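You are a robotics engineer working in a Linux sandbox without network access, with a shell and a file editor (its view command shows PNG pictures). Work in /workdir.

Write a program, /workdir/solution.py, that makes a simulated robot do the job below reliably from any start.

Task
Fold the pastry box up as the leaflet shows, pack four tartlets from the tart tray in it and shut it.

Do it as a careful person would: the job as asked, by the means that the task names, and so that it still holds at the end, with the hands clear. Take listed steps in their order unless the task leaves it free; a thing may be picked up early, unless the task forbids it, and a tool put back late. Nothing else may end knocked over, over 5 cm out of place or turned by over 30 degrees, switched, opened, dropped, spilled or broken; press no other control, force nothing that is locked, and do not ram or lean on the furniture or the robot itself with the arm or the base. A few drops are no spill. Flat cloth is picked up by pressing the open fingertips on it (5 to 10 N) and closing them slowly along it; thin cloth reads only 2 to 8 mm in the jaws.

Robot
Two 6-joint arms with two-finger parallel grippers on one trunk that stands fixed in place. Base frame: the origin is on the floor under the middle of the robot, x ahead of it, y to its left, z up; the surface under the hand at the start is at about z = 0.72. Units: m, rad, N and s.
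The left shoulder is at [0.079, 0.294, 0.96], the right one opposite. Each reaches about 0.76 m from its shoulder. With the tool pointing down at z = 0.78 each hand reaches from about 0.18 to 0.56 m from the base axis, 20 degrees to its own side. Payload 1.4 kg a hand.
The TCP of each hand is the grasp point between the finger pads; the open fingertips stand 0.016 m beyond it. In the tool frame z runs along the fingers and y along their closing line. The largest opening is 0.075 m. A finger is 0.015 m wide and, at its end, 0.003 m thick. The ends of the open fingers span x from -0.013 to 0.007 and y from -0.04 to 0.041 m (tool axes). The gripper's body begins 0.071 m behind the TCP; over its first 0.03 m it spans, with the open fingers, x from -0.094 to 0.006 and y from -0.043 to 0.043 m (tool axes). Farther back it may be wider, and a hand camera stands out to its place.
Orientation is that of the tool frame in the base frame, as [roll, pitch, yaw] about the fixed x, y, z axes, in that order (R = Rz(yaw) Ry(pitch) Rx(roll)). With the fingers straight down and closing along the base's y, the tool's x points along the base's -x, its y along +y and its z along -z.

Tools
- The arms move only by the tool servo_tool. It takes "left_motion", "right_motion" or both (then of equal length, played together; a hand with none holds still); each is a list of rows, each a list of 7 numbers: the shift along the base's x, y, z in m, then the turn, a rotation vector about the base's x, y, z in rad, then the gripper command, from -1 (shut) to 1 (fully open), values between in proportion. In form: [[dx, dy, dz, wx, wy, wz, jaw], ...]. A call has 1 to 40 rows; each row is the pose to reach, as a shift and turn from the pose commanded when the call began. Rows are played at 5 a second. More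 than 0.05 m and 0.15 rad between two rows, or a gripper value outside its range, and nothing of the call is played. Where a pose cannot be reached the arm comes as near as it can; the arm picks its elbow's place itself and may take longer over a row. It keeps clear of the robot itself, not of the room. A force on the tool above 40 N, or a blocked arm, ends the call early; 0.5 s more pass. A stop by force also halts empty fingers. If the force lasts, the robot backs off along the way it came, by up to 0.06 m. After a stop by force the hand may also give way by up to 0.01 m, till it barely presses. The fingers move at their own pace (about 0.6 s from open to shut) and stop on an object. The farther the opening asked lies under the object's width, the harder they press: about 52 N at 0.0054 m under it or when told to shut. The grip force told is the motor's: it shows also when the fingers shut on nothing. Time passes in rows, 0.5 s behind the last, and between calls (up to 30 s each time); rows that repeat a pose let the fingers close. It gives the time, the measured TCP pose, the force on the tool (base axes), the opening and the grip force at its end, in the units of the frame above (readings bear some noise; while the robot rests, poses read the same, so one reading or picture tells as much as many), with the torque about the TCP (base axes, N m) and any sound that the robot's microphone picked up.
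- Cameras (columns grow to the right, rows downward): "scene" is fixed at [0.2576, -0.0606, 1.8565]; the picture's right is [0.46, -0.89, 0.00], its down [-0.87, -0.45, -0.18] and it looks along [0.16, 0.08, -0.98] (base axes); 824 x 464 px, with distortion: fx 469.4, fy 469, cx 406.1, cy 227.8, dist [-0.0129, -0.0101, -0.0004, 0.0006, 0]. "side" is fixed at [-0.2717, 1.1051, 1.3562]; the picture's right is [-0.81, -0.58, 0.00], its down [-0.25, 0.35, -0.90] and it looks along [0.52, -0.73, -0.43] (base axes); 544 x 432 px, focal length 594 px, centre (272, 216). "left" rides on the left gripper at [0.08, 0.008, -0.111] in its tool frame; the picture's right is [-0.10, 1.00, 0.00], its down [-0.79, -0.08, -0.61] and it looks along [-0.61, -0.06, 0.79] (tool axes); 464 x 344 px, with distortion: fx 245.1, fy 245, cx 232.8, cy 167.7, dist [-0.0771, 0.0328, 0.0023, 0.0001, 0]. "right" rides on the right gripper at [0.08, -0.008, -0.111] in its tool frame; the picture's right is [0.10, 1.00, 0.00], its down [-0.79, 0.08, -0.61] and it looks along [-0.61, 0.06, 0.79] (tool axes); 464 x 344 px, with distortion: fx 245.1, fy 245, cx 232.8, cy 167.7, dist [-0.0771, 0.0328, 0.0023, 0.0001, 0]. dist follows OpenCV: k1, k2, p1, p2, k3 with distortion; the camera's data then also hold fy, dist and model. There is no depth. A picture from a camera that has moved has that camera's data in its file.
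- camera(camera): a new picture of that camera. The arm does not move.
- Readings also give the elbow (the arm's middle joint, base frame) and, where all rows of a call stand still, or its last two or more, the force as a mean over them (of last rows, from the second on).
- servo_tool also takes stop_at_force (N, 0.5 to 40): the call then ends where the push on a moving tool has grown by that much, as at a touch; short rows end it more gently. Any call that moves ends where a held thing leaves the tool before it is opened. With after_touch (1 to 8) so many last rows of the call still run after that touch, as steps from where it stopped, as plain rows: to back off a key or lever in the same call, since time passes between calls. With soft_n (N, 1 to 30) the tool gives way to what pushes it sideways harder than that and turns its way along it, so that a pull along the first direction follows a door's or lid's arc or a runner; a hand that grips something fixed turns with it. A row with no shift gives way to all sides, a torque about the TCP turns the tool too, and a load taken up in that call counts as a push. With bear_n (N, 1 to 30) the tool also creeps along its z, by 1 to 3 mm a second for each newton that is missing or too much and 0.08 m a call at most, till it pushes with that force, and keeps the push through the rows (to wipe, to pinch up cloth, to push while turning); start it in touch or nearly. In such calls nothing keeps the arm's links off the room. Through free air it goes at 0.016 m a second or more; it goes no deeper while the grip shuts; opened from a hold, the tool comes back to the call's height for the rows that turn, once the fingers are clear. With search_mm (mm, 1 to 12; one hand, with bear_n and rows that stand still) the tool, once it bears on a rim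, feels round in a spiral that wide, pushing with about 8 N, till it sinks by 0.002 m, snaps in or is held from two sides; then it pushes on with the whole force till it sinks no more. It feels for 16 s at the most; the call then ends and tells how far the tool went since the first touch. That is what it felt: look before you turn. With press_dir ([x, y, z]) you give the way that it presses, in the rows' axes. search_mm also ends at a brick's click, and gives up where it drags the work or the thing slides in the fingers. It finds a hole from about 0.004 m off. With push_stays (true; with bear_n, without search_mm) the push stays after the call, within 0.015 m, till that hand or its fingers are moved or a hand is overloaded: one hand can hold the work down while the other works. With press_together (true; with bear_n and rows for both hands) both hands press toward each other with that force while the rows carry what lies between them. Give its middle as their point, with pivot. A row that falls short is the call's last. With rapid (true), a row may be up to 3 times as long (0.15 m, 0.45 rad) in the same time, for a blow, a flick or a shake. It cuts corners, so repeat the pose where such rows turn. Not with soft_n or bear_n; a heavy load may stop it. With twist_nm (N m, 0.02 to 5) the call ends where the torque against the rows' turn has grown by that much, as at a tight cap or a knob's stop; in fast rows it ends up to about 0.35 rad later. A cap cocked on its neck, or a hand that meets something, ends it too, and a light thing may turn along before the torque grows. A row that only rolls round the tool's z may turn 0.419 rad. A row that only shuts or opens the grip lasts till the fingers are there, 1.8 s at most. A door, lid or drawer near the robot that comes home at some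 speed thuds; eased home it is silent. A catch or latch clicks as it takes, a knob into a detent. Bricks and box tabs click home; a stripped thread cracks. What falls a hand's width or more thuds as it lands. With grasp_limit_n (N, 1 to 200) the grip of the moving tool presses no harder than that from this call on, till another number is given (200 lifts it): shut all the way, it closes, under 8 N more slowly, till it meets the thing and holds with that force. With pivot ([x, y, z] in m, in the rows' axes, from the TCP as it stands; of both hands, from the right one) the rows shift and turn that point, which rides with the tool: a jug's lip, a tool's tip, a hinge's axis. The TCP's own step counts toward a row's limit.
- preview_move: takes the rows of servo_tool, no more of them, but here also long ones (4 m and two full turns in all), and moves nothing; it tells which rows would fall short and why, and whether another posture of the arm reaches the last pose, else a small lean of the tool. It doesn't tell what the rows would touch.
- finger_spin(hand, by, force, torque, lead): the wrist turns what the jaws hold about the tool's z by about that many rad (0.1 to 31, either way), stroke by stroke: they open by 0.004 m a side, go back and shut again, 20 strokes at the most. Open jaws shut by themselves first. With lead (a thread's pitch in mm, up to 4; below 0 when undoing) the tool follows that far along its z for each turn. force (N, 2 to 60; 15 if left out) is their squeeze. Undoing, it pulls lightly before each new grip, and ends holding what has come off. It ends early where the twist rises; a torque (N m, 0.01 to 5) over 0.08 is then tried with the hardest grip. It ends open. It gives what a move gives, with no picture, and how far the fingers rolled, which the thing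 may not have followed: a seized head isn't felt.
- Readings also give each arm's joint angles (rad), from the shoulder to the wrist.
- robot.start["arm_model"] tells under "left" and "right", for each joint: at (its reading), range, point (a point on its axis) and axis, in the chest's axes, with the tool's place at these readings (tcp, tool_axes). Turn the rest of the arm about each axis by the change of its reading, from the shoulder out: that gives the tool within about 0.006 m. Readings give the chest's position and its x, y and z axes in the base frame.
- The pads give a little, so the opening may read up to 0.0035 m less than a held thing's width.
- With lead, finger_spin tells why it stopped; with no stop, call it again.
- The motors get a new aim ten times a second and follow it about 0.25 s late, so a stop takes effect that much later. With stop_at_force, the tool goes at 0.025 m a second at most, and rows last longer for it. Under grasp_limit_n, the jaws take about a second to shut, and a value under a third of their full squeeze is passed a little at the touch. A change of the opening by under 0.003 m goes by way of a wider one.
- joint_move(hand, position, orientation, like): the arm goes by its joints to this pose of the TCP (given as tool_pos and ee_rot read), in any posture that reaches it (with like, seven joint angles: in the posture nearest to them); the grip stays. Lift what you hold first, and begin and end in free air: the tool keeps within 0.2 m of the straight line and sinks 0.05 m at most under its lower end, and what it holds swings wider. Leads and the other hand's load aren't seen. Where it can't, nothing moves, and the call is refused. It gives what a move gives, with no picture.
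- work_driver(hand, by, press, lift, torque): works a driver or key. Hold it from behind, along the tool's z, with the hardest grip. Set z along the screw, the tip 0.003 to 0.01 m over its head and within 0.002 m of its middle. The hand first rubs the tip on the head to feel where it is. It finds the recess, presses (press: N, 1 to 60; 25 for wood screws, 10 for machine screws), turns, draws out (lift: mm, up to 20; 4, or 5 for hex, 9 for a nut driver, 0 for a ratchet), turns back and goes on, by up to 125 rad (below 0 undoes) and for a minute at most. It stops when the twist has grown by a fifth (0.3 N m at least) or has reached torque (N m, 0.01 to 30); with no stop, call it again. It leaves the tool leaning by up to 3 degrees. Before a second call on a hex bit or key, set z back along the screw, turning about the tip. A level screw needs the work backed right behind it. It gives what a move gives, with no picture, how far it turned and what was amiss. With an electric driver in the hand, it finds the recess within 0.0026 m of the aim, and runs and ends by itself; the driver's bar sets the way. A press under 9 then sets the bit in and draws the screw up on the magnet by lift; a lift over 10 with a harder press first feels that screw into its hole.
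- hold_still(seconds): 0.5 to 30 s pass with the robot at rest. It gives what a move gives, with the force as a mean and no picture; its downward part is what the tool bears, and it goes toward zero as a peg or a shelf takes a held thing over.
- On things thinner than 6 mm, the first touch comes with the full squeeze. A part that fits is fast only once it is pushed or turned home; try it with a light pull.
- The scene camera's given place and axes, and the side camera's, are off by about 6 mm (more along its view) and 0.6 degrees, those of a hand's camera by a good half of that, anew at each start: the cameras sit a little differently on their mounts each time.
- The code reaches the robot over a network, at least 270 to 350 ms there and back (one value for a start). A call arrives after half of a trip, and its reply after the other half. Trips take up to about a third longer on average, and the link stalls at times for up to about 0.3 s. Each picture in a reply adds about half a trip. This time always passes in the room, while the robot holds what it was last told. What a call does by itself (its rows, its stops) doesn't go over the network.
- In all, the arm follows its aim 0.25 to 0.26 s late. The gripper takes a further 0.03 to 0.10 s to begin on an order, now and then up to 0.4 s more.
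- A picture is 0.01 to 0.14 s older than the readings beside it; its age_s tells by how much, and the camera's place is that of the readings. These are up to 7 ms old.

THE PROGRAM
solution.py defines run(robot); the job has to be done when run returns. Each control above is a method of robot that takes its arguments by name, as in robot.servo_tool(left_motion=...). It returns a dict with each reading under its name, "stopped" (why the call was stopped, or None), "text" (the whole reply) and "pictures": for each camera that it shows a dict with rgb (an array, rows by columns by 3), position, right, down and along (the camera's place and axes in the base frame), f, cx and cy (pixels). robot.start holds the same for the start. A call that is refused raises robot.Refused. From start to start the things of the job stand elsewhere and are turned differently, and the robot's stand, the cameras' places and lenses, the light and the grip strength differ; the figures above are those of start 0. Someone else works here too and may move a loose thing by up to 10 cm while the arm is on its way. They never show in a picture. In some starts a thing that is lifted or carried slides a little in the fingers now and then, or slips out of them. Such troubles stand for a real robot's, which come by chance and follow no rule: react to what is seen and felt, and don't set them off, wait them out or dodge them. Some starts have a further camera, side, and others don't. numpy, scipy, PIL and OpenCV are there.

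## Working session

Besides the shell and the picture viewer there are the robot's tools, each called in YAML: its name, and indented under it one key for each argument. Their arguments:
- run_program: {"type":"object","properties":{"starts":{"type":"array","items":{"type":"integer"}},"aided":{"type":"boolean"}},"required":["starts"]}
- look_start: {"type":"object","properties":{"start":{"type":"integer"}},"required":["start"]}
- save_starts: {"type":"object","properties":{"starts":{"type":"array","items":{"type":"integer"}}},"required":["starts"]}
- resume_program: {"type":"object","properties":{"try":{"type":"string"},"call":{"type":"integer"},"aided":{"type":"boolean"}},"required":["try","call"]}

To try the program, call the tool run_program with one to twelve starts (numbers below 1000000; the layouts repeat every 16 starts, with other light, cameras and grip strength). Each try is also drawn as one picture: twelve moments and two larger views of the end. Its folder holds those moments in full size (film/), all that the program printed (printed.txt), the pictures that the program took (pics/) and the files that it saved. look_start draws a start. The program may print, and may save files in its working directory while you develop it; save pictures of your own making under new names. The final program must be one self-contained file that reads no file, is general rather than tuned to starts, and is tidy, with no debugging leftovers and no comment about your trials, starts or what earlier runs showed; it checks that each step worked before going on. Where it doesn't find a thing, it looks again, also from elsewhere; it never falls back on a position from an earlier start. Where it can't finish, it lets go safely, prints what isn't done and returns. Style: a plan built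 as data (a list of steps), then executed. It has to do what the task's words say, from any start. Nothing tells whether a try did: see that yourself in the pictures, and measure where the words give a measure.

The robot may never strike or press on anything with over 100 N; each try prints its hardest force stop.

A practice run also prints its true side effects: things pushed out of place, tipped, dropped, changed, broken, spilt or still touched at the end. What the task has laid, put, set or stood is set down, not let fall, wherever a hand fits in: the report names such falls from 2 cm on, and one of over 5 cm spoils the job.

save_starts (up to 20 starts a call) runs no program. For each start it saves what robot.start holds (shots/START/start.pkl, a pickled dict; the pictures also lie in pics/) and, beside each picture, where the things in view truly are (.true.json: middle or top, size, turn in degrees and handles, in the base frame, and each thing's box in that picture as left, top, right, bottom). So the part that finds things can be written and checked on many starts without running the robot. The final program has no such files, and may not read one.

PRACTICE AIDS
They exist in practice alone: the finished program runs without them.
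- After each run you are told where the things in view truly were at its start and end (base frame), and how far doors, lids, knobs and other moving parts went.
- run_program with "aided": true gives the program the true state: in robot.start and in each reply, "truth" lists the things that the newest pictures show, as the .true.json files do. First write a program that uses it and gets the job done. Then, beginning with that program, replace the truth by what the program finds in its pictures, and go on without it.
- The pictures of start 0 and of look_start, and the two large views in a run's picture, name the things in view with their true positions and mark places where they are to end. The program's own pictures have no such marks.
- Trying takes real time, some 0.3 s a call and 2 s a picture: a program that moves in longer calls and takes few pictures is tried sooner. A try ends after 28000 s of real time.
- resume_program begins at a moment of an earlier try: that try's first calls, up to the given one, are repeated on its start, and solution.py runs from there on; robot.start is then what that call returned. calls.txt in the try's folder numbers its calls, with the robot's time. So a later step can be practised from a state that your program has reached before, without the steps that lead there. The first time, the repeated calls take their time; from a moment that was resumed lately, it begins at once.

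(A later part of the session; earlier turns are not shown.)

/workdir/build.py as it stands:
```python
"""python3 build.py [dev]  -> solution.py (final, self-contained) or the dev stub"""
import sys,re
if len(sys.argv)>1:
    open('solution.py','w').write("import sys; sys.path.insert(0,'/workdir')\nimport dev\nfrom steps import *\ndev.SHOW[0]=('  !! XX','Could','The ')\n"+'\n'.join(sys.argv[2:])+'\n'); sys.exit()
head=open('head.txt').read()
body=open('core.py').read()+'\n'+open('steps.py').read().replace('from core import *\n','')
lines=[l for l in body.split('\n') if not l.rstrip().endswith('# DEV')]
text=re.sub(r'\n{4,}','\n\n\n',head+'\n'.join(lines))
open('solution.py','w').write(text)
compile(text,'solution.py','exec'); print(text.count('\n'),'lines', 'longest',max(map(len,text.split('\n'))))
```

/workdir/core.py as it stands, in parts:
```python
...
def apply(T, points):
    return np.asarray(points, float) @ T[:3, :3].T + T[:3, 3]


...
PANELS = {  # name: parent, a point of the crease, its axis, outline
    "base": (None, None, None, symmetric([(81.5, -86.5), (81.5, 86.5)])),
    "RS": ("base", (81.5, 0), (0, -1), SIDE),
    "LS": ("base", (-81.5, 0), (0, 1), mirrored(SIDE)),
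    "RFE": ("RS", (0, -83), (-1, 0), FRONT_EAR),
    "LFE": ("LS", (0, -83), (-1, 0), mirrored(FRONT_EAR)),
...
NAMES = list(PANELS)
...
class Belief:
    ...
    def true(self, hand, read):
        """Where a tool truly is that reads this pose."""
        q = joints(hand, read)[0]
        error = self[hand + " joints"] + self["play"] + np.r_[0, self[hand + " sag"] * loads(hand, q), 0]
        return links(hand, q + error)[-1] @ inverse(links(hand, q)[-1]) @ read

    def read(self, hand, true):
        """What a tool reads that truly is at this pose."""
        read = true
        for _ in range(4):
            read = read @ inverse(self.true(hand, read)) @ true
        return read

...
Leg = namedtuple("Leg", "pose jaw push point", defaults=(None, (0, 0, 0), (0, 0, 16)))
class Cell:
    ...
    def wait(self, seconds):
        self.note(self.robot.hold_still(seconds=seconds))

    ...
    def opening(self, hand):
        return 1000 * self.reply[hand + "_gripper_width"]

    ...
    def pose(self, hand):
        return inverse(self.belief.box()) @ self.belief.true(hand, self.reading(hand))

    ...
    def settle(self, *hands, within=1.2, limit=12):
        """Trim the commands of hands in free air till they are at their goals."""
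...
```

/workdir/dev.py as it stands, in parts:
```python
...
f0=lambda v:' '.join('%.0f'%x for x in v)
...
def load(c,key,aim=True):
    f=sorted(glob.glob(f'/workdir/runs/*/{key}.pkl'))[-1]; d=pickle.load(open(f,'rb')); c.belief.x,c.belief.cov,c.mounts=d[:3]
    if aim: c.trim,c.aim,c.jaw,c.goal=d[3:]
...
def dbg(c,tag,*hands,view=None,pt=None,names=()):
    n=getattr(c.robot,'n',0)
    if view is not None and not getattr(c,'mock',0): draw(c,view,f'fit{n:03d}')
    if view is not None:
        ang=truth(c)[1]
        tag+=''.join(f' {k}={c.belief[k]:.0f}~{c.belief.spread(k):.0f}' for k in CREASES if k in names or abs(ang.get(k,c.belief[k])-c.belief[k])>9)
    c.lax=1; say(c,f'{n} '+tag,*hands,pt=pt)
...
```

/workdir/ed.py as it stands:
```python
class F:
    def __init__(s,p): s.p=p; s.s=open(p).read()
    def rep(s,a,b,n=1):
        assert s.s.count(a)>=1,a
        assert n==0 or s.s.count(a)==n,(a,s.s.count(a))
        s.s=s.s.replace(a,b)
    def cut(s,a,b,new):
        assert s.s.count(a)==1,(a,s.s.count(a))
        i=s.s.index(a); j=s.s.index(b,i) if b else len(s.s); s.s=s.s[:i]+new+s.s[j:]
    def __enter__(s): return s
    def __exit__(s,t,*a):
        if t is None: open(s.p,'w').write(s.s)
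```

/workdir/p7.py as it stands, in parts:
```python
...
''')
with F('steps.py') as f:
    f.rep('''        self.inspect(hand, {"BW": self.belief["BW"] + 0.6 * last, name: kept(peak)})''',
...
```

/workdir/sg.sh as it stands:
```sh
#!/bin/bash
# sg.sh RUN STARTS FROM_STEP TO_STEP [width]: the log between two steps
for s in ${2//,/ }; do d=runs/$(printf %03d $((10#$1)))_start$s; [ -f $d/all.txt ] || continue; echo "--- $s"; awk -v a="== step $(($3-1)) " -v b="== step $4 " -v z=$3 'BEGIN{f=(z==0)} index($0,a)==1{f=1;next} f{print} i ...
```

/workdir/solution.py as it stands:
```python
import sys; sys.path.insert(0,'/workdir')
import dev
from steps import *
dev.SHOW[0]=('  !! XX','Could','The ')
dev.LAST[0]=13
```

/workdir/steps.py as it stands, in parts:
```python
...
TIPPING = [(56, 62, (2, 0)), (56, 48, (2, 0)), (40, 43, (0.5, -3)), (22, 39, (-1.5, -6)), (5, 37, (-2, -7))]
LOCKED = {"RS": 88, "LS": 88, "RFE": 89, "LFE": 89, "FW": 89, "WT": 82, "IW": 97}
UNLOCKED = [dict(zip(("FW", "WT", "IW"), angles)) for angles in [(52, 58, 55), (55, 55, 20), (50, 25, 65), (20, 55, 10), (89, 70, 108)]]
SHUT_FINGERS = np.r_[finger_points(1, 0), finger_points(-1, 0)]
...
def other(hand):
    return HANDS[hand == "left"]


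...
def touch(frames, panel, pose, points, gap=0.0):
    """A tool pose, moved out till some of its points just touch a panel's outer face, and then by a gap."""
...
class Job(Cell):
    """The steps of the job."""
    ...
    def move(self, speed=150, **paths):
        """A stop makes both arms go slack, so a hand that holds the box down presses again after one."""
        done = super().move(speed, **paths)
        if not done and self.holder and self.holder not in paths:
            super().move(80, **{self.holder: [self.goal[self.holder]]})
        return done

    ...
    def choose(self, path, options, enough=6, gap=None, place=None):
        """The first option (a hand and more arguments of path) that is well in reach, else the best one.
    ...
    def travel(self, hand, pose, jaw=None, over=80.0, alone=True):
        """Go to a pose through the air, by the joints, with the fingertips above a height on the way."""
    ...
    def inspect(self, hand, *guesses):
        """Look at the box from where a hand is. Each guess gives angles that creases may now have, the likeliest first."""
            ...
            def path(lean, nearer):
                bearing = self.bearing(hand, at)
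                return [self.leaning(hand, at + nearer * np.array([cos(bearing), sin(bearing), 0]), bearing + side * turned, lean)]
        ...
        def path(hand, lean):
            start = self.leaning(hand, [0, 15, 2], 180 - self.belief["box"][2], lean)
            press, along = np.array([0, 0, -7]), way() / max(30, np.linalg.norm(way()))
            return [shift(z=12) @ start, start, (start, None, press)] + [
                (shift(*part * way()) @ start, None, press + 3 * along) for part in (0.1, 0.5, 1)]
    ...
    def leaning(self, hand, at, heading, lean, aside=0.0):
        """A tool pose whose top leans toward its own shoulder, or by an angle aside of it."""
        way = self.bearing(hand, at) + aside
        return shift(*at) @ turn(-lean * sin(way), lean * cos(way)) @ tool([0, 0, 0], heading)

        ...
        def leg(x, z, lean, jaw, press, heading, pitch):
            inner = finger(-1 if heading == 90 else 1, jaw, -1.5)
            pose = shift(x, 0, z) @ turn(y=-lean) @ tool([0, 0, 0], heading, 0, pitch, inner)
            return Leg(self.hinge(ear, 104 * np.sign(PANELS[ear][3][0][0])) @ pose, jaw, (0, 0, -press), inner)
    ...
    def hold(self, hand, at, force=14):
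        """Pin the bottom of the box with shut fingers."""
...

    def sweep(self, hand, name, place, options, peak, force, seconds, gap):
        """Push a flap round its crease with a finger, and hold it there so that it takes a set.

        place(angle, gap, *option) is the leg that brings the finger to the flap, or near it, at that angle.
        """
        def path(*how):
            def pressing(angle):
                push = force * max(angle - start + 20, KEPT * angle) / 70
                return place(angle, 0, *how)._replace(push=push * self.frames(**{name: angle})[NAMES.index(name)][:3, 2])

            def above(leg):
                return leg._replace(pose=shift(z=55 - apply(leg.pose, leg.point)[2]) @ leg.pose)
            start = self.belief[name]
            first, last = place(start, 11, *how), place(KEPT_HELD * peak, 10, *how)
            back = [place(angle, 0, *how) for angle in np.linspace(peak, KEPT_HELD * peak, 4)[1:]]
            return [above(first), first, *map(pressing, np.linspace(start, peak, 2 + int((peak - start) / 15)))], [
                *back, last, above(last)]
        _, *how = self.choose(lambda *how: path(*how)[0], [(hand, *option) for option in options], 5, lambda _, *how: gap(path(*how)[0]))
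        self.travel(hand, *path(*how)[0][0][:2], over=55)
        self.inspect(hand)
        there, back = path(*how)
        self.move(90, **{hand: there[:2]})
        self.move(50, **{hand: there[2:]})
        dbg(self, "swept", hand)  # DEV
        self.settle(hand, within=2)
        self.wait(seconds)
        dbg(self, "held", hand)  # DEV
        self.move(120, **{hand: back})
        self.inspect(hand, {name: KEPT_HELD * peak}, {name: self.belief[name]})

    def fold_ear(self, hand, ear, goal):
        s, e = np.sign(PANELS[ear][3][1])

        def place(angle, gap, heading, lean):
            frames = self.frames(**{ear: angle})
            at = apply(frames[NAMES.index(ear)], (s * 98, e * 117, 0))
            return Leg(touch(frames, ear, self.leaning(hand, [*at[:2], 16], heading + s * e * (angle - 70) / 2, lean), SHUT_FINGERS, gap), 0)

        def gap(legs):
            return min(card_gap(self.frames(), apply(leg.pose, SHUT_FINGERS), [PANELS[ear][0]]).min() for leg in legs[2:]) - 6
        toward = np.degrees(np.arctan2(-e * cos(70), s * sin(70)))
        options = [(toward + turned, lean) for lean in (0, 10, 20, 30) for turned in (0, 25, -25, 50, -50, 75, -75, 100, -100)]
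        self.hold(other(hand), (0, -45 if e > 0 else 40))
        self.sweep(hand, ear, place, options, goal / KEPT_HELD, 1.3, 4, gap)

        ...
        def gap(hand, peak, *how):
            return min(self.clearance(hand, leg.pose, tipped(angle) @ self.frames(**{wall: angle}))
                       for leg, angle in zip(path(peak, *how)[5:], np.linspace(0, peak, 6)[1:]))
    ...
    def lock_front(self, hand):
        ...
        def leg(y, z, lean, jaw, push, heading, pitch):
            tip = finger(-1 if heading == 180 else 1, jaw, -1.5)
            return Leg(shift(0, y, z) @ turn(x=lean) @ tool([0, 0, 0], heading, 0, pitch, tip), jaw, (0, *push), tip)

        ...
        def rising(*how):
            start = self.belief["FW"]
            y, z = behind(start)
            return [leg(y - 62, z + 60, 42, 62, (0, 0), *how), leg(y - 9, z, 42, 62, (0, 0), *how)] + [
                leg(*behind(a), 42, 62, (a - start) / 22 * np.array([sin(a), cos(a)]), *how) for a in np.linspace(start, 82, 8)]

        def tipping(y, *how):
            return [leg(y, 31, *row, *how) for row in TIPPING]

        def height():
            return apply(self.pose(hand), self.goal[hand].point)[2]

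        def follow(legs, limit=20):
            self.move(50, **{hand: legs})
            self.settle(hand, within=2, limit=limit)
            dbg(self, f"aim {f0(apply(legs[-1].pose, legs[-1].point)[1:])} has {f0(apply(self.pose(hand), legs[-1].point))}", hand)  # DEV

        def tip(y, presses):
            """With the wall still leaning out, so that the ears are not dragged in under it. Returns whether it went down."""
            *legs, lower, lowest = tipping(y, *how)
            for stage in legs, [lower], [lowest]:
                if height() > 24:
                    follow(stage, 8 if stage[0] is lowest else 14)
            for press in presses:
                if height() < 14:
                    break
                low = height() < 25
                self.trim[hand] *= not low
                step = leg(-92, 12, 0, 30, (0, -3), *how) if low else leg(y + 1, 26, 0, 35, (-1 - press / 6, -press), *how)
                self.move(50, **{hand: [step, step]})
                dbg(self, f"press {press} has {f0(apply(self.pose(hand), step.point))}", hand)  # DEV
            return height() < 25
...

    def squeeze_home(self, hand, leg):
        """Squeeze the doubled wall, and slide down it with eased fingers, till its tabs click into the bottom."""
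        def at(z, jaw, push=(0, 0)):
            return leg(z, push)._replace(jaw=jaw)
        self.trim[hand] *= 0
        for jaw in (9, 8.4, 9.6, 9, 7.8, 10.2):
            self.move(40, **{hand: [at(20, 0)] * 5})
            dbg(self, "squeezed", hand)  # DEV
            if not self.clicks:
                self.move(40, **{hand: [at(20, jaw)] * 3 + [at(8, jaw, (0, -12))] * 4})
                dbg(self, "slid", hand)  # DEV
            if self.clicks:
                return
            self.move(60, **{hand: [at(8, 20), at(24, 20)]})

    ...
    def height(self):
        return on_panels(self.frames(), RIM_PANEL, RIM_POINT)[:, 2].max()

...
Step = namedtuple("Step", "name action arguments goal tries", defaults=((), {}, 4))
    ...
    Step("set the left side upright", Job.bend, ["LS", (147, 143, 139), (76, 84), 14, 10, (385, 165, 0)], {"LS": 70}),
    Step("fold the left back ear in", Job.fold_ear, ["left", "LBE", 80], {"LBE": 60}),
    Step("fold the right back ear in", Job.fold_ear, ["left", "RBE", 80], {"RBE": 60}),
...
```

```bash
cd /workdir && sed -n 1,260p core.py | cut -c1-150 | grep -n -i -E "PANELS|\"(RS|LS|RFE|LFE|FW|WT|IW|BW|LID|TUCK|RW|LW|RBE|LBE)\"" | head -40; grep -n "class Cell" -A175 core.py | cut -c1-150
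```

```text
185:PANELS = {  # name: parent, a point of the crease, its axis, outline
187:    "RS": ("base", (81.5, 0), (0, -1), SIDE),
188:    "LS": ("base", (-81.5, 0), (0, 1), mirrored(SIDE)),
189:    "RFE": ("RS", (0, -83), (-1, 0), FRONT_EAR),
190:    "LFE": ("LS", (0, -83), (-1, 0), mirrored(FRONT_EAR)),
191:    "RBE": ("RS", (0, 83), (1, 0), BACK_EAR),
192:    "LBE": ("LS", (0, 83), (1, 0), mirrored(BACK_EAR)),
193:    "FW": ("base", (0, -86.5), (-1, 0), symmetric([(82, -123.5), (82, -86.5)])),
194:    "WT": ("FW", (0, -123.5), (-1, 0), symmetric([(78, -130.5), (78, -123.5)])),
195:    "IW": ("WT", (0, -130.5), (-1, 0), symmetric([(77, -166), (78, -130.5)])),
196:    "BW": ("base", (0, 86.5), (1, 0), symmetric([(81, 86.5), (81, 123.5)])),
197:    "LID": ("BW", (0, 123.5), (1, 0), symmetric([(76.5, 123.5), (76.5, 286)])),
198:    "RW": ("LID", (76.5, 0), (0, -1), WING),
199:    "LW": ("LID", (-76.5, 0), (0, 1), mirrored(WING)),
200:    "TUCK": ("LID", (0, 286), (1, 0), symmetric([(72, 286), (60, 315)])),
202:NAMES = list(PANELS)
204:OUTLINES = [np.array(PANELS[name][3], float) for name in NAMES]
211:        parent, point, axis, _ = PANELS[name]
217:def on_panels(frames, panel, points):
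243:    """About how far each point is from the nearest of some panels."""
586:class Cell:
587-    """The robot and what is known of the room. Poses are true ones, in the box frame."""
588-
589-    def __init__(self, robot):
590-        self.robot, self.reply, self.belief, self.clicks = robot, robot.start, Belief(), 0
591-        self.aim = {hand: self.reading(hand) for hand in HANDS}
592-        self.mounts = {hand: inverse(self.aim[hand]) @ View(hand, robot.start["pictures"][hand]).pose
593-                       for hand in HANDS if hand in robot.start["pictures"]}
594-        self.trim = {hand: np.zeros(6) for hand in HANDS}
595-        self.goal = {hand: None for hand in HANDS}
596-        self.jaw = {hand: min(75.0, self.opening(hand)) for hand in HANDS}
597-
598-    def note(self, reply):
599-        self.reply = {**self.reply, **reply}
600-        self.clicks += "click" in reply["text"]
601-
602-    def wait(self, seconds):
603-        self.note(self.robot.hold_still(seconds=seconds))
604-
605-    def reading(self, hand):
606-        T = shift(*1000 * np.array(self.reply[hand + "_tool_pos"]))
607-        T[:3, :3] = Rotation.from_euler("xyz", self.reply[hand + "_ee_rot"]).as_matrix()
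608-        return T
609-
610-    def opening(self, hand):
611-        return 1000 * self.reply[hand + "_gripper_width"]
612-
613-    def force(self, hand):
614-        return np.array(self.reply[hand + "_contact_force"]) @ self.belief.box()[:3, :3]
615-
616-    def pose(self, hand):
617-        return inverse(self.belief.box()) @ self.belief.true(hand, self.reading(hand))
618-
619-    def command(self, hand, leg):
620-        box = self.belief.box()
621-        read = pushing(hand, self.belief.read(hand, box @ leg.pose), box[:3, :3] @ leg.push, leg.point)
622-        T = turn(*self.trim[hand][3:]) @ read
623-        T[:3, 3] = read[:3, 3] + self.trim[hand][:3]
624-        return T
625-
626-    def move(self, speed=150, **paths):
627-        """Play the hands' paths together, leg by leg. Returns whether they ran to their ends."""
628-        options = {key: paths.pop(key) for key in list(paths) if key not in HANDS}
629-        rows = {hand: [] for hand in paths}
630-        last = {hand: (self.aim[hand], self.jaw[hand]) for hand in paths}
631-        for i in range(max(map(len, paths.values()))):
632-            ends = {}
633-            for hand, path in paths.items():
634-                leg = path[min(i, len(path) - 1)]
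635-                leg = self.goal[hand] = Leg(*leg) if isinstance(leg, tuple) else Leg(leg)
636-                ends[hand] = self.command(hand, leg), last[hand][1] if leg.jaw is None else leg.jaw
637-            count = 1 + int(max(max(np.linalg.norm((ends[h][0] - last[h][0])[:3, 3]) * 5 / speed,
638-                                    np.linalg.norm(turn_between(last[h][0], ends[h][0])) / min(8, 2 + speed / 12))
639-                                for h in paths))
640-            for hand in paths:
641-                (A, a), (B, b) = last[hand], ends[hand]
642-                rows[hand] += [(between(A, B, k / count), a + (b - a) * k / count) for k in range(1, count + 1)]
643-            last = ends
644-        for first in range(0, len(rows[hand]), 40):
645-            if not self.play({hand: rows[hand][first:first + 40] for hand in rows}, options):
646-                return False
647-        return True
648-
649-    def play(self, rows, options):
650-        motions = {hand + "_motion": [[*map(float, (T - self.aim[hand])[:3, 3] / 1000),
651-                                       *map(float, np.radians(turn_between(self.aim[hand], T))),
652-                                       float(np.clip(jaw / 37.5 - 1, -1, 1))] for T, jaw in rows[hand]]
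653-                   for hand in rows}
654-        self.note(self.robot.servo_tool(**motions, **options))
655-        done = not self.reply["stopped"] and "out of reach" not in self.reply["text"]
656-        if "out of reach" in self.reply["text"]: print("  !! reach", [l for l in self.reply["text"].split("\n") if "out of reach" in l][0][:260]) 
657-        for hand in rows:
658-            self.aim[hand], self.jaw[hand] = rows[hand][-1]
659-        for hand in () if done else HANDS if self.reply["stopped"] else rows:
660-            self.aim[hand], self.trim[hand] = self.reading(hand), np.zeros(6)
661-        return done
662-
663-    def lag(self, hand):
664-        """How far the tool falls short of its goal: shift and turn in the room's axes."""
665-        want, has = self.belief.read(hand, self.belief.box() @ self.goal[hand].pose), self.reading(hand)
666-        return np.r_[(want - has)[:3, 3], turn_between(has, want)]
667-
668-    def settle(self, *hands, within=1.2, limit=12):
669-        """Trim the commands of hands in free air till they are at their goals."""
670-        for _ in range(3):
671-            off = [h for h in hands if np.linalg.norm(self.lag(h)[:3]) > within or np.linalg.norm(self.lag(h)[3:]) > 1.5]
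672-            if not off:
673-                return
674-            for hand in off:
675-                self.trim[hand] = np.clip(self.trim[hand] + self.lag(hand), -limit, limit)
676-            self.move(**{hand: [self.goal[hand]] for hand in off})
677-
678-    def view(self, camera):
679-        """A new picture; it is taken again if the hand was still on its way."""
680-        for again in (True, False):
681-            self.note(self.robot.camera(camera=camera))
682-            view = View(camera, self.reply["pictures"][camera])
683-            if camera in HANDS:
684-                view.tool = view.pose @ inverse(self.mounts[camera])
685-            if view.tool is None or not again or np.linalg.norm((view.tool - self.reading(camera))[:3, 3]) < 4:
686-                return view
687-            self.wait(0.5)
```

```bash
cd /workdir && cat > t24.py <<'EOF'
import re,glob,sys
for d in sorted(glob.glob('runs/097_*')+glob.glob('runs/100_*')):
    try: L=open(d+'/all.txt').read().split('\n')
    except: continue
    last={}; out=[]; peak={}; step=0; ch={}
    fails=sum('roll the inner' in l and 'failed' in l for l in L)
    for l in L:
        m=re.match(r'== step (\d+)',l)
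        if m:
            k=int(m.group(1)); step=k+1
            if k in (7,9,11,12): out.append(f"{k}:R{last.get('RS')} L{last.get('LS')}")
            continue
        if l.startswith('choose') and step in (12,): ch[step]=l
        if '| box' in l:
            t=l.split('| box')[1]
            for n in ('RS','LS','LFE','RFE','FW'):
                m=re.search(r' '+n+r'(-?\d+)',t)
                if m:
                    last[n]=int(m.group(1))
                    if step in(6,7): peak[n]=max(peak.get(n,0),last[n])
            if l.startswith('pinned') and step==13 and not any(o.startswith('pin') for o in out): out.append(f"pin:R{last.get('RS')} L{last.get('LS')} e{last.get('RFE')},{last.get('LFE')}")
    print(d[5:],'pk',peak.get('RS'),peak.get('LS'),*out,'F',fails,ch.get(12,'')[7:22])
EOF
python3 t24.py; sed -n 656p core.py | cut -c140-; sed -n 176,186p core.py
```

```text
097_start16 pk 146 137 7:R87 L80 9:R80 L77 11:R81 L77 12:R79 L78 F 0 left 72 LS 1 0 
097_start17 pk 146 140 7:R86 L83 9:R78 L78 11:R81 L80 12:R79 L81 F 0 left 64 LS 1 0 
097_start22 pk 146 136 7:R87 L78 9:R79 L74 11:R86 L79 12:R82 L79 F 1 left 64 LS 1 0 
097_start25 pk 147 137 7:R87 L80 9:R80 L77 11:R81 L82 12:R79 L81 F 0 left 64 LS 1 0 
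097_start29 pk None None F 0 
097_start30 pk 146 136 7:R86 L80 9:R79 L76 11:R80 L79 12:R78 L81 F 0 left 56 LS 1 0 
100_start32 pk 146 136 7:R87 L79 9:R80 L77 11:R87 L79 12:R81 L80 F 0 left 64 LS 1 0 
100_start34 pk 146 137 7:R86 L79 9:R79 L78 11:R80 L78 12:R78 L78 F 0 left 64 LS 1 0 
100_start35 pk 145 137 7:R86 L79 9:R79 L76 11:R80 L80 12:R79 L80 F 0 left 64 LS 1 0 
100_start36 pk 146 139 7:R87 L81 9:R80 L78 11:R82 L83 12:R78 L80 F 0 left 64 LS 1 0 
100_start37 pk 147 139 7:R87 L83 9:R80 L78 11:R81 L81 12:R78 L83 F 4 left 56 LS 1 0 
100_start39 pk 146 137 7:R86 L80 9:R77 L74 11:R80 L81 12:R78 L81 F 1 left 56 LS 1 0 
100_start40 pk 148 126 7:R88 L74 9:R79 L65 11:R82 L73 12:R79 L74 F 4 left 56 LS 1 0 
100_start42 pk 146 136 7:R87 L80 9:R80 L76 11:R80 L78 12:R78 L81 F 0 left 56 LS 1 0 
100_start43 pk 145 140 7:R86 L82 9:R78 L78 11:R87 L81 12:R83 L83 F 0 left 64 LS 1 0 
100_start44 pk 147 137 7:R87 L80 9:R79 L77 11:R87 L82 12:R84 L82 F 0 left 56 LS 1 0 
100_start45 pk 146 135 7:R87 L80 9:R79 L77 11:R80 L78 12:R78 L80 F 4 left 56 LS 1 0 
100_start47 pk 146 136 7:R87 L79 9:R81 L77 11:R80 L80 12:R79 L81 F 0 left 56 LS 1 0 
:260])  # DEV

def symmetric(half):
    return half + mirrored(half)


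SIDE = [(81.5, -83), (118.5, -83), (118.5, 83), (81.5, 83)]
FRONT_EAR = [(84.5, -83), (84.5, -130), (106, -130), (117.5, -110), (117.5, -83)]
BACK_EAR = [(84.5, 83), (117.5, 83), (117.5, 107), (106, 127), (84.5, 127)]
WING = [(76.5, 128), (88, 135), (105, 160), (105, 268), (76.5, 279)]
PANELS = {  # name: parent, a point of the crease, its axis, outline
    "base": (None, None, None, symmetric([(81.5, -86.5), (81.5, 86.5)])),
```

```bash
cd /workdir && NOBOX=1 DROP='ZZ' ./sg.sh 100 32,34 8 11 150 | grep -v -E '^(see|pinned)' | cut -c1-130; NOBOX=1 DROP='RBE|LBE' ./sg.sh 100 32,45 13 13 130 | awk '/^---/{n=0} /pinned/{f=1} {if(/^---/){f=0;print} else if(f&&n++<20)print}'
```

```text
--- 32
choose right 181 30 36 slack 9
114 see 0.91  RS87 LS79 RFE-10 LFE-1 LBE7 
115 pinned | r -4 -49 -0 F -3 -1 15 w0 g39  RS87 LS79 RFE-10 LFE-1 LBE7 
choose left -160 0 slack 6
117 see 0.76  RS87 LS79 RFE-10 LFE-1 LBE7 
119 swept | l -65 60 15 F 2 0 2 w0 g38  RS87 LS78 RFE-10 LFE-1 LBE157 
123 held | l -58 63 16 F 1 0 -1 w0 g37  RS87 LS77 RFE-10 LFE-1 LBE139 
125 see 0.97 LS=86~4 LBE=80~15  RS87 LS77 RFE-10 LFE-1 LBE81 
== step 8 fold_ear ['left', 'LBE', 80] call 126 t300  RS87 LS77 RFE-10 LFE-1 LBE81 
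choose left -120 10 slack 5
128 see 0.97 LS=86~4  RS87 LS77 RFE-10 LFE-1 RW1 
130 swept | l 66 55 21 F -2 -0 -1 w0 g38  RS80 LS77 RFE-10 LFE-1 RBE156 LBE81 
134 held | l 58 62 17 F -2 -0 1 w0 g38  RS80 LS77 RFE-10 LFE-1 RBE141 LBE81 
136 see 0.91 LS=86~4 RBE=79~3  RS80 LS77 RFE-10 LFE-1 RBE81 LBE81 
== step 9 fold_ear ['left', 'RBE', 80] call 137 t328  RS80 LS77 RFE-10 LFE-1 RBE81 LBE81 
choose left 180 30 -79 slack 20
141 see 0.98 LS=86~4  RS80 LS77 RFE-10 LFE-1 RBE81 LBE81 
142 pinned | l 0 44 1 F -2 1 15 w0 g37  RS80 LS77 RFE-10 LFE-1 RBE81 LBE81 
choose right 160 10 slack 6
144 see 0.93 LS=86~4  RS80 LS77 LFE-1 RBE81 LBE81 
146 swept | r -53 -62 21 F -4 -6 2 w0 g40  RS80 LS79 RFE-10 LFE136 RBE81 LBE81 
150 held | r -48 -70 15 F -1 -1 1 w0 g40  RS80 LS79 RFE-10 LFE125 RBE81 LBE81 
152 see 0.92 LFE=70~15  RS80 LS79 RFE-10 LFE71 RBE81 LBE81 
== step 10 fold_ear ['right', 'LFE', 70] call 153 t373  RS80 LS79 RFE-10 LFE71 RBE81 LBE81 
choose right -80 30 slack 5
155 see 0.85  RS80 LS79 RFE-10 LFE71 RBE81 LBE80 
157 swept | r 58 -58 31 F 3 3 -1 w0 g40  RS81 LS79 RFE139 LFE71 RBE81 LBE80 
161 held | r 49 -62 27 F 0 0 1 w0 g40  RS89 LS79 RFE132 LFE71 RBE81 LBE80 
163 see 0.85 RFE=67~14  RS87 LS79 RFE76 LFE71 RBE81 LBE80 
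== step 11 fold_ear ['right', 'RFE', 70] call 164 t407  RS87 LS79 RFE76 LFE71 RBE81 LBE80 
--- 34
choose right 181 30 38 slack 18
124 see 0.92  RS86 LS79 RFE-9 LFE-1 RBE-3 LBE6 
125 pinned | r -1 -48 1 F 1 0 16 w0 g39  RS86 LS79 RFE-9 LFE-1 RBE-3 LBE6 
choose left -160 0 slack 6
127 see 0.75  RS86 LS79 RFE-9 LFE-1 LBE6 
129 swept | l -64 59 18 F -2 1 2 w0 g40  RS86 LS78 RFE-9 LFE-1 LBE152 
133 held | l -57 63 16 F 1 0 -0 w0 g40  RS86 LS78 RFE-9 LFE-1 RBE-3 LBE137 
135 see 0.92 LBE=80~15  RS86 LS78 RFE-9 LFE-1 LBE79 
== step 8 fold_ear ['left', 'LBE', 80] call 136 t336  RS86 LS78 RFE-9 LFE-1 LBE79 
choose left -120 10 slack 5
138 see 1.00  RS86 LS78 RFE-9 LFE-1 RBE-3 
140 swept | l 70 55 22 F 2 1 -2 w0 g40  RS79 LS78 RFE-9 LFE-1 RBE162 LBE79 
144 held | l 62 62 15 F -2 -0 1 w0 g40  RS79 LS78 RFE-9 LFE-1 RBE148 LBE79 
146 see 0.93 RBE=82~3  RS79 LS78 RFE-9 LFE-1 RBE84 
== step 9 fold_ear ['left', 'RBE', 80] call 147 t363  RS79 LS78 RFE-9 LFE-1 RBE84 
choose left 181 30 -75 slack 20
151 see 0.96  RS79 LS78 RFE-9 LFE-1 RBE84 LBE79 
152 pinned | l 4 47 3 F -2 -0 15 w0 g40  RS79 LS78 RFE-9 RBE84 LBE79 
choose right 160 10 slack 7
154 see 0.93  RS79 LS78 LFE-1 RBE84 LBE79 
156 swept | r -55 -62 21 F -0 -3 -0 w0 g41  RS79 LS79 RFE-9 LFE138 RBE84 LBE79 
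160 held | r -52 -70 16 F -1 -0 1 w0 g41  RS79 LS78 RFE-9 LFE127 RBE84 LBE79 
162 see 0.91 LFE=70~15  RS79 LS78 RFE-9 LFE72 RBE84 LBE79 
== step 10 fold_ear ['right', 'LFE', 70] call 163 t408  RS79 LS78 RFE-9 LFE72 RBE84 LBE79 
choose right -80 30 slack 5
165 see 0.87  RS79 LS78 RFE-9 RBE84 LBE79 
167 swept | r 58 -58 31 F 1 1 -1 w0 g41  RS80 LS78 RFE143 LFE72 RBE84 LBE79 
171 held | r 48 -69 18 F -0 -1 0 w0 g41  RS80 LS78 RFE124 LFE72 RBE84 LBE79 
173 see 0.78 RFE=69~14  RS80 LS78 RFE73 LFE72 RBE84 LBE79 
== step 11 fold_ear ['right', 'RFE', 70] call 174 t443  RS80 LS78 RFE73 LFE72 RBE84 LBE79 
--- 32
193 pinned | l -2 39 -0 F -1 -1 26 w0 g37  RS81 LS78 RFE76 LFE71 FW30 WT59 
choose right 180 0 slack 7
195 see 0.89  RS81 LS78 RFE76 LFE71 FW30 WT59 IW1 
199 aim -124 13 has -0 -123 13 | r -1 -100 33 F -0 1 1 w61  RS81 LS78 RFE76 LFE71 FW30 WT59 IW1 
203 aim -106 24 has -1 -107 23 | r -2 -83 43 F 0 -1 -2 w61  RS80 LS75 RFE78 LFE74 FW49 WT59 IW1 
207 aim -91 31 has -1 -92 30 | r -2 -68 50 F -0 -6 -1 w62 g3  RS80 LS75 RFE90 LFE95 FW85 WT55 IW1 
208 aim -91 31 has -1 -90 31 | r -2 -73 44 F -0 -4 1 w42  RS80 LS76 RFE104 LFE105 FW93 WT51 IW6 
212 aim -91 31 has 1 -94 32 | r -0 -76 39 F -3 -3 5 w38 g2  RS83 LS81 RFE98 LFE105 FW88 WT72 IW9 
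215 aim -91 30 has -0 -92 31 | r -1 -74 32 F -2 -5 8 w35  RS89 LS90 RFE101 LFE108 FW91 WT86 IW12 
216 press 7 has 0 -91 31 | r -1 -74 30 F -1 -3 8 w34 g2  RS90 LS92 RFE93 LFE103 FW91 WT93 IW12 
217 press 9 has 1 -92 29 | r -1 -74 29 F 0 2 9 w34  RS90 LS92 RFE91 LFE102 FW91 WT93 IW16 
218 press 11 has 1 -93 27 | r -0 -75 26 F -1 -1 10 w34  RS90 LS92 RFE90 LFE100 FW91 WT92 IW22 
219 press 13 has 0 -99 4 | r -1 -82 3 F -0 -1 7 w34  RS90 LS90 RFE90 LFE90 FW90 WT98 IW50 
220 squeezed | r -2 -87 5 F 0 1 -4 w8 g17  RS89 LS88 RFE90 LFE90 FW90 WT70 IW110 
221 slid | r -1 -88 2 F -1 -2 11 w9 g6  RS89 LS88 RFE90 LFE90 FW90 WT77 IW104 
223 squeezed | r -1 -86 17 F 0 0 0 w8 g52  RS88 LS88 RFE90 LFE90 FW90 WT79 IW102 
224 slid | r -1 -87 14 F -2 -2 14 w8 g52  RS88 LS88 RFE90 LFE90 FW90 WT78 IW102 
226 squeezed | r -2 -86 18 F 0 1 -0 w8 g52  RS88 LS88 RFE90 LFE90 FW90 WT79 IW102 
 !! 227 heard: click, click
227 slid | r -0 -87 2 F 0 -1 10 w9 g3  RS88 LS88 RFE90 LFE90 FW89 WT84 IW96 heard: click, click
--- 45
226 pinned | l -3 39 0 F -2 0 28 w0 g39  RS78 LS78 RFE72 LFE68 FW24 WT50 
choose right 180 0 slack 6
228 see 0.63  RS78 LS78 RFE72 LFE68 FW24 WT50 IW1 
229 aim -127 6 has -0 -128 6 | r -1 -105 27 F 0 -0 1 w62  RS78 LS78 RFE72 LFE68 FW24 WT50 IW1 
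233 aim -109 22 has -0 -109 21 | r -1 -86 41 F 0 0 -3 w62  RS77 LS75 RFE74 LFE72 FW45 WT50 IW1 
236 aim -91 31 has -0 -92 30 | r -1 -68 50 F -2 -7 -0 w62 g3  RS77 LS74 RFE89 LFE90 FW84 WT48 IW1 
239 aim -91 31 has 1 -90 32 | r -0 -73 45 F -1 -4 2 w41  RS78 LS75 RFE102 LFE104 FW92 WT50 IW6 
242 aim -91 31 has -1 -91 32 | r -2 -73 39 F -2 -4 5 w39  RS81 LS79 RFE104 LFE110 FW92 WT63 IW11 
246 aim -91 30 has -1 -91 34 | r -2 -72 35 F -1 -3 8 w36  RS83 LS83 RFE104 LFE111 FW92 WT65 IW28 
247 press 7 has -1 -89 35 | r -2 -71 35 F -1 -4 10 w34 g2  RS84 LS84 RFE104 LFE111 FW92 WT65 IW32 
248 press 9 has 0 -90 35 | r -1 -72 34 F -0 -3 14 w34  RS84 LS85 RFE104 LFE111 FW92 WT66 IW30 
249 press 11 has 0 -90 35 | r -1 -72 34 F 0 0 16 w34 g2  RS84 LS85 RFE104 LFE111 FW91 WT67 IW30 
250 press 13 has 0 -90 34 | r -1 -73 34 F -0 0 18 w34 g2  RS84 LS86 RFE104 LFE111 FW91 WT68 IW29 
251 press 16 has 0 -91 34 | r -1 -73 33 F -1 -0 20 w34 g2  RS85 LS86 RFE103 LFE111 FW91 WT69 IW28 
252 press 19 has 1 -91 33 | r -0 -74 32 F 1 1 24 w34 g2  RS85 LS86 RFE103 LFE110 FW91 WT70 IW28 
253 press 22 has -0 -93 31 | r -1 -76 31 F 1 1 26 w34 g2  RS85 LS86 RFE102 LFE109 FW90 WT71 IW28 
255 see 0.96 RFE=69~3 FW=58~4 WT=59~10 IW=54~11  RS83 LS76 RFE82 LFE78 FW57 WT50 IW13 
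 !! 255 roll the inner wall over the ears and lock it failed: the tabs did not click
259 found 0.93 scene 420 124 -7  LID2 
choose left 0 slack 27
```

```bash
cd /workdir; NOBOX=1 PAT='choose|turned|clamped' ./sg.sh 100 32,45,37,40 6 7 120; for n in RS LS RW LW WT IW; do echo -n "$n max: "; cat runs/*/all.txt runs/*/printed.txt 2>/dev/null | grep -o -E " $n[0-9]+" | sed "s/ $n//" | sort -n | uniq | tail -4 | tr '\n' ' '; echo; done; grep -h -m3 -i "left side" shots/0/*scene*.true.json shots/0/pics/*scene*.true.json 2>/dev/null | head; python3 - <<'EOF'
import json,glob
f=sorted(glob.glob('/workdir/shots/0/**/*scene*.true.json',recursive=True))[0]
d=json.load(open(f))
for t in (d if isinstance(d,list) else d.get('things',d)):
    if 'now' in t: print({k:v for k,v in t.items() if k in('name','now','range','limits','goes')}, list(t.keys()) if 'left side' in t['name'] else '')
EOF
```

```text
--- 32
choose left 147 76 -1 15 0 slack 4
95 clamped | l 82 0 23 F 1 -0 1 w2 g49  RS75 LS53 RBE31 LBE30 RW1 
97 turned | l 77 -1 20 F 1 1 4 w2 g49  t2 RS146 LS53 RFE-23 RBE-25 LBE30 
choose left 139 76 1 -45 0 slack 3
104 clamped | l -78 -2 22 F 1 -0 1 w2 g52  RS87 LS74 RBE-3 LBE30 
106 turned | l -64 -3 16 F -1 -0 2 w2 g52  t1 RS87 LS136 RFE-10 LFE-3 LBE-2 
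--- 45
choose left 147 84 -1 15 0 slack 4
127 clamped | l 84 -1 29 F -0 0 1 w2 g52  t1 RS83 LS46 RBE46 LBE28 
129 turned | l 78 -5 21 F 1 -0 2 w2 g51  t1 RS146 LS46 RFE-24 RBE-27 LBE28 WT1 BW-1 
choose right 139 76 -1 45 -40 slack 5
137 clamped | r -78 -29 27 F 1 1 -0 w1 g52  t1 RS87 LS73 RFE-10 RBE-5 LBE28 WT1 BW-2 
139 turned | r -62 -31 20 F -1 -1 1 w2 g52  t2 RS87 LS135 RFE-10 LFE-1 RBE-5 BW-3 
--- 37
choose left 147 76 -1 15 0 slack 4
111 clamped | l 85 -0 23 F 1 -1 3 w2 g52  RS75 LS50 RFE1 RBE29 LBE38 
113 turned | l 76 -3 21 F 1 0 3 w2 g53  t1 RS147 LS50 RFE-26 RBE-27 LBE38 
choose left 143 76 1 -30 0 slack 3
120 clamped | l -78 -4 20 F -0 0 1 w1 g53  t1 RS87 LS74 RBE-3 LBE38 
122 turned | l -64 -3 17 F -2 -1 1 w1 g53  t3 RS87 LS139 RFE-11 LFE-7 RBE-3 LBE-9 BW-1 
--- 40
choose left 147 84 -1 15 0 slack 4
114 clamped | l 92 5 17 F 3 0 5 w2 g52  RS85 LS44 RBE28 LBE36 
116 turned | l 85 1 19 F 1 0 3 w2 g52  t3 RS148 LS44 RFE-28 RBE-29 LBE36 
choose left 139 76 1 -45 -40 slack 3
123 clamped | l -81 -37 10 F 0 0 2 w0 g36  RS88 LS36 RFE-13 RBE-3 LBE35 
choose left 0 slack 35
choose left left 0 slack 39
choose left 139 76 1 -30 -40 slack 3
136 clamped | l -81 -36 8 F -2 1 3 w1 g52  RS88 LS74 RFE-13 RBE-3 LBE35 FW1 
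138 turned | l -53 -36 24 F -1 -1 10 w2 g52  t5 RS88 LS126 RFE-13 RBE-3 FW1 
RS max: 145 146 147 148 
LS max: 140 142 143 144 
RW max: 147 148 149 150 
LW max: 146 147 148 149 
WT max: 113 115 116 117 
IW max: 135 138 139 141 
{"time_s": 0.0, "things": [{"name": "pastry box", "centre": [0.398, 0.245, 0.721], "size": [0.163, 0.173, 0.003], "yaw": 11.0, "tilt": 0, "foot_top_z": [0.72, 0.723], "box": [283, 191, 369, 254]}, {"name": "tartlet", "centre": [0.358, -0.016, 0.733], "size": [0.054, 0.054, 0.018], "yaw": -123.0, "tilt": 0, "foot_top_z": [0.724, 0.742], "box": [400, 263, 422, 286]}, {"name": "pastry box inside", "top": [0.397, 0.246, 0.723], "size": [0.136, 0.136], "yaw": 11.0}, {"name": "tartlet", "centre": [0.554, -0.133, 0.733], "size": [0.054, 0.054, 0.018], "yaw": -54.0, "tilt": 0, "foot_top_z": [0.724, 0.742], "box": [480, 215, 502, 236]}, {"name": "tartlet", "centre": [0.427, -0.051, 0.733], "size": [0.054, 0.054, 0.018], "yaw": -100.0, "tilt": 0, "foot_top_z": [0.724, 0.742], "box": [426, 246, 449, 268]}, {"name": "tartlet", "centre": [0.486, -0.098, 0.733], "size": [0.054, 0.054, 0.018], "yaw": -77.0, "tilt": 0, "foot_top_z": [0.724, 0.742], "box": [454, 233, 477, 255]}, {"name": "pastry box left side", "centre": [0.299, 0.226, 0.721], "moves": "turns", "axis": [-0.19, 0.98, 0.0], "pivot": [0.318, 0.229, 0.721], "now": 0.0, "shut_open": [90.0, 0.0], "box": [282, 235, 348, 268]}, {"name": "pastry box left front ear", "centre": [0.32, 0.122, 0.721], "handles": [[0.331, 0.107, 0.721]], "moves": "turns", "axis": [-0.98, -0.19, 0.0], "pivot": [0.315, 0.144, 0.721], "now": 0.0, "shut_open": [90.0, 0.0], "box": [343, 255, 365, 270]}, {"name": "pastry box front wall", "centre": [0.418, 0.141, 0.721], "moves": "turns", "axis": [-0.98, -0.19, 0.0], "pivot": [0.414, 0.16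, 0.721], "now": -0.0, "shut_open": [90.0, 0.0], "box": [348, 192, 383, 259]}, {"name": "pastry box wall top", "centre": [0.422, 0.12, 0.721], "moves": "turns", "axis": [-0.98, -0.19, 0.0], "pivot": [0.421, 0.123, 0.721], "now": 0.0, "shut_open": [90.0, 0.0], "box": [364, 197, 385, 257]}, {"name": "pastry box inner wall", "centre": [0.426, 0.099, 0.721], "handles": [[0.428, 0.089, 0.721]], "moves": "turns", "axis": [-0.98, -0.19, 0.0], "pivot": [0.423, 0.117, 0.721], "now": 0.0, "shut_open": [90.0, 0.0], "box": [366, 198, 398, 261]}, {"name": "pastry box left back ear", "centre": [0.28, 0.328, 0.721], "handles": [[0.284, 0.345, 0.721]], "moves": "turns", "axis": [0.98, 0.19, 0.0], "pivot": [0.283, 0.307, 0.721], "now": 0.0, "shut_open": [90.0, 0.0], "box": [263, 230, 280, 244]}, {"name": "pastry box back wall", "centre": [0.378, 0.348, 0.721], "moves": "turns", "axis": [0.98, 0.19, 0.0], "pivot": [0.381, 0.33, 0.721], "now": -0.0, "shut_open": [90.0, 0.0], "box": [268, 207, 290, 234]}, {"name": "pastry box right side", "centre": [0.496, 0.264, 0.721], "moves": "turns", "axis": [0.19, -0.98, 0.0], "pivot": [0.478, 0.26, 0.721], "now": 0.0, "shut_open": [90.0, 0.0], "box": [343, 172, 371, 191]}, {"name": "pastry box right front ear", "centre": [0.516, 0.16, 0.721], "handles": [[0.515, 0.142, 0.721]], "moves": "turns", "axis": [-0.98, -0.19, 0.0], "pivot": [0.512, 0.182, 0.721], "now": 0.0, "shut_open": [90.0, 0.0], "box": [368, 179, 388, 196]}, {"name": "pump valve", "centre": [0.32, -0.407, 0.73], "size": [0.023, 0.023, 0.02], "yaw": -90.0, "tilt": 0, "foot_top_z": [0.72, 0.74], "box": [547, 362, 558, 372]}]}
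{'name': 'pastry box left side', 'now': 0.0} ['name', 'centre', 'moves', 'axis', 'pivot', 'now', 'shut_open', 'box']
{'name': 'pastry box left front ear', 'now': 0.0} 
{'name': 'pastry box front wall', 'now': -0.0} 
{'name': 'pastry box wall top', 'now': 0.0} 
{'name': 'pastry box inner wall', 'now': 0.0} 
{'name': 'pastry box left back ear', 'now': 0.0} 
{'name': 'pastry box back wall', 'now': -0.0} 
{'name': 'pastry box right side', 'now': 0.0} 
{'name': 'pastry box right front ear', 'now': 0.0} 
```

```bash
cd /workdir && cp steps.py old/steps_v14.py && cat > p8.py <<'EOF'
from ed import F
with F('steps.py') as f:
    f.rep('''    def fold_ear(self, hand, ear, goal):''','''    def press_side(self, hand, side, peak):
        """Press a side over toward the bottom, farther than a clamp can turn it, so that it springs back to upright."""
        def place(angle, gap, heading, lean):
            frames = self.frames(**{side: angle})
            at = apply(frames[NAMES.index(side)], (np.sign(PANELS[side][1][0]) * 105, 40, 0))
            return Leg(touch(frames, side, self.leaning(hand, at, heading, lean), SHUT_FINGERS, gap), 0)
        options = [(heading, lean) for lean in (0, 10, 20, 30) for heading in (180, 200, 160, 225, 135, 250, 110)]
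        self.hold(other(hand), (0, -45))
        self.sweep(hand, side, place, options, peak, 5, 8)

    def fold_ear(self, hand, ear, goal):''')
    f.rep('''    def sweep(self, hand, name, place, options, peak, force, seconds, gap):''','''    def sweep(self, hand, name, place, options, peak, force, seconds, gap=None):''')
    f.rep('''        _, *how = self.choose(lambda *how: path(*how)[0], [(hand, *option) for option in options], 5, lambda _, *how: gap(path(*how)[0]))''',
'''        _, *how = self.choose(lambda *how: path(*how)[0], [(hand, *option) for option in options], 5,
                              gap and (lambda _, *how: gap(path(*how)[0])))''')
    f.rep('''    Step("fold the left back ear in"''','''    Step("press the left side over", Job.press_side, ["left", "LS", 160], {"LS": 78}),
    Step("press the right side over", Job.press_side, ["left", "RS", 160], {"RS": 78}),
    Step("fold the left back ear in"''')
    f.cut('''        def tip(y, presses):''','''    def squeeze_home(''','''        _, *how = self.choose(lambda *how: rising(*how) + tipping(*how), [
            (hand, heading, pitch) for heading in (180, 0) for pitch in (0, 10, -10, 20, -20, 30, -30)], 4)
        self.travel(hand, rising(*how)[0].pose, 62, over=75)
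        self.inspect(hand)
        self.clicks += self.mock  # DEV
        _, near, *legs = rising(*how)
        for stage in [near], legs[:4], legs[4:]:
            follow(stage)
        self.wait(6)
        *legs, lower, lowest = tipping(*how)
        for stage, limit in (legs, 20), ([lower], 8), ([lowest], 8):
            follow(stage, limit)
        for press in (7, 9, 11, 13, 16, 19, 22):
            low = height() < 25
            self.trim[hand] *= not low
            step = leg(-90, 12, 0, 29, (0, -3), *how) if low else leg(-91, 26, 0, 34, (-1 - press / 8, -press), *how)
            self.move(50, **{hand: [step, step]})
            dbg(self, f"press {press} has {f0(apply(self.pose(hand), step.point))}", hand)  # DEV
            if height() < 14:
                self.squeeze_home(hand, lambda z, push: leg(-88.5, z, 0, 10, push, *how))
                break
        self.move(80, **{hand: [(self.goal[hand].pose, 45), leg(-100, 80, 0, 45, (0, 0), *how)]})
        self.inspect(hand, *[LOCKED] if self.clicks else UNLOCKED)

''')
    f.rep('''        def tipping(y, *how):
            return [leg(y, 31, *row, *how) for row in TIPPING]''','''        def tipping(*how):
            return [leg(-92, 31, *row, *how) for row in TIPPING]''')
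    f.rep('''            self.move(50, **{hand: legs})
            self.settle(hand, within=2, limit=limit)
            dbg(self, f"aim {f0(apply(legs[-1].pose, legs[-1].point)[1:])} has {f0(apply(self.pose(hand), legs[-1].point))}", hand)  # DEV
''','''            self.move(50, **{hand: legs})
            if limit > 8 or height() > 27:
                self.settle(hand, within=2, limit=limit)
            dbg(self, f"aim {f0(apply(legs[-1].pose, legs[-1].point)[1:])} has {f0(apply(self.pose(hand), legs[-1].point))}", hand)  # DEV
''')
    f.rep('''            dbg(self, "squeezed", hand)  # DEV
            if not self.clicks:
''','''            dbg(self, "squeezed", hand)  # DEV
            if self.opening(hand) < 5:
                return
            if not self.clicks:
''')
EOF
python3 p8.py; grep -n "def lock_front" -A62 steps.py | sed -n 20,36p; grep "== step 7" runs/100_start45/all.txt runs/100_start40/all.txt| cut -c1-150; sed -n 120,200p dev.py | cut -c1-200
```

```text
726-
727-        def height():
728-            return apply(self.pose(hand), self.goal[hand].point)[2]
729-
730-        def follow(legs, limit=20):
731-            self.move(50, **{hand: legs})
732-            if limit > 8 or height() > 27:
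733-                self.settle(hand, within=2, limit=limit)
734-            dbg(self, f"aim {f0(apply(legs[-1].pose, legs[-1].point)[1:])} has {f0(apply(self.pose(hand), legs[-1].point))}", hand)  # DEV
735-
736-        _, *how = self.choose(lambda *how: rising(*how) + tipping(*how), [
737-            (hand, heading, pitch) for heading in (180, 0) for pitch in (0, 10, -10, 20, -20, 30, -30)], 4)
738-        self.travel(hand, rising(*how)[0].pose, 62, over=75)
739-        self.inspect(hand)
740-        self.clicks += self.mock  # DEV
741-        _, near, *legs = rising(*how)
742-        for stage in [near], legs[:4], legs[4:]:
runs/100_start45/all.txt:== step 7 bend ['LS', 14, 10] call 144 t324 | box -3 2 2 y0 t0 RS87 LS80 RFE-10 LFE-1 RBE-5 LBE10 BW-1 
runs/100_start40/all.txt:== step 7 bend ['LS', 14, 10] call 143 t332 | box -2 4 1 y1 t0 RS88 LS74 RBE-3 LBE12 FW1 
            return r
        return g
QUIET=[]
def dbg(c,tag,*hands,view=None,pt=None,names=()):
    n=getattr(c.robot,'n',0)
    if view is not None and not getattr(c,'mock',0): draw(c,view,f'fit{n:03d}')
    if view is not None:
        ang=truth(c)[1]
        tag+=''.join(f' {k}={c.belief[k]:.0f}~{c.belief.spread(k):.0f}' for k in CREASES if k in names or abs(ang.get(k,c.belief[k])-c.belief[k])>9)
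    c.lax=1; say(c,f'{n} '+tag,*hands,pt=pt)
FIRST=[0]; LAST=[99]; PREP=[None]
def begin(robot,cls):
    "a fresh job, or the saved one of the moment that is resumed"
    t=robot.start['time_s']; job=cls.__new__(cls)
    if t<0.5:
        job.__init__(Counted(robot,0)); job.step=FIRST[0]; job.last=LAST[0]; job.mock=type(robot).__name__=='Mock'
        if job.mock: from_truth(job); job.belief.x[job.belief.at['box'][2]]=(job.belief['box'][2]+90)%360-90
        if PREP[0]: PREP[0](job)
        return job
    best=None
    for f in glob.glob('/workdir/runs/*/state_*.pkl'):
        if int(f[14:17])<96: continue
        d=pickle.load(open(f,'rb')); r=d['reply']
        e=abs(r['time_s']-t)/1000+sum(np.abs(np.array(r[h+'_tool_pos'])-robot.start[h+'_tool_pos']).sum() for h in HANDS)
        if best is None or e<best[0]-1e-9 or (abs(e-best[0])<1e-9 and f>best[1]): best=(e,f,d)
    e,f,d=best; print('resumed',f[14:],'%.4f'%e); n=d.pop('calls'); job.__dict__.update(d); job.robot=Counted(robot,n); job.mock=False; job.reply={**d['reply'],**robot.start}; job.last=LAST[0]
    if PREP[0]: PREP[0](job)
    return job
def keep(job):
    d={k:v for k,v in job.__dict__.items() if k!='robot'}; d['reply']={k:v for k,v in job.reply.items() if k!='pictures'}; d['calls']=job.robot.n
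    pickle.dump(d,open(f'state_{job.robot.n:04d}.pkl','wb'))
def finished(job,k,step):
    job.step=k+1; job.wait(0.5); keep(job)
    say(job,f'== step {k} {step.action.__name__} {[x for x in step.arguments if isinstance(x,(str,int))]} call {job.robot.n} t{job.reply["time_s"]:.0f}')
def aid(c,view,guesses):
    box,ang=truth(c)
    if not c.mock: pickle.dump(dict(camera=view.camera,pic=c.reply['pictures'][view.camera],tool=view.tool,belief=c.belief,guesses=guesses,ang=ang,box=box,jaw=dict(c.jaw)),open(f'view{c.robot.n:03d}.p

def keepview(c,view):
    if not c.mock: pickle.dump(dict(camera=view.camera,pic=c.reply['pictures'][view.camera],tool=view.tool,belief=c.belief,truth=c.reply.get('truth'),jaw=dict(c.jaw)),open(f'tview{c.robot.n:03d}.pkl',
def true_tart(c,at):
    T=[(apply(inverse(c.belief.box()),1000*np.array(t['centre'])),t['tilt']) for t in c.reply.get('truth') or [] if t['name']=='tartlet']
    if not T: return '-'
    p,t=min(T,key=lambda p:np.linalg.norm(p[0][:2]-at)); return f0(p)+f' t{t}'
```

```bash
cd /workdir && python3 build.py dev "dev.LAST[0]=15"
```

```text
(no output)
```

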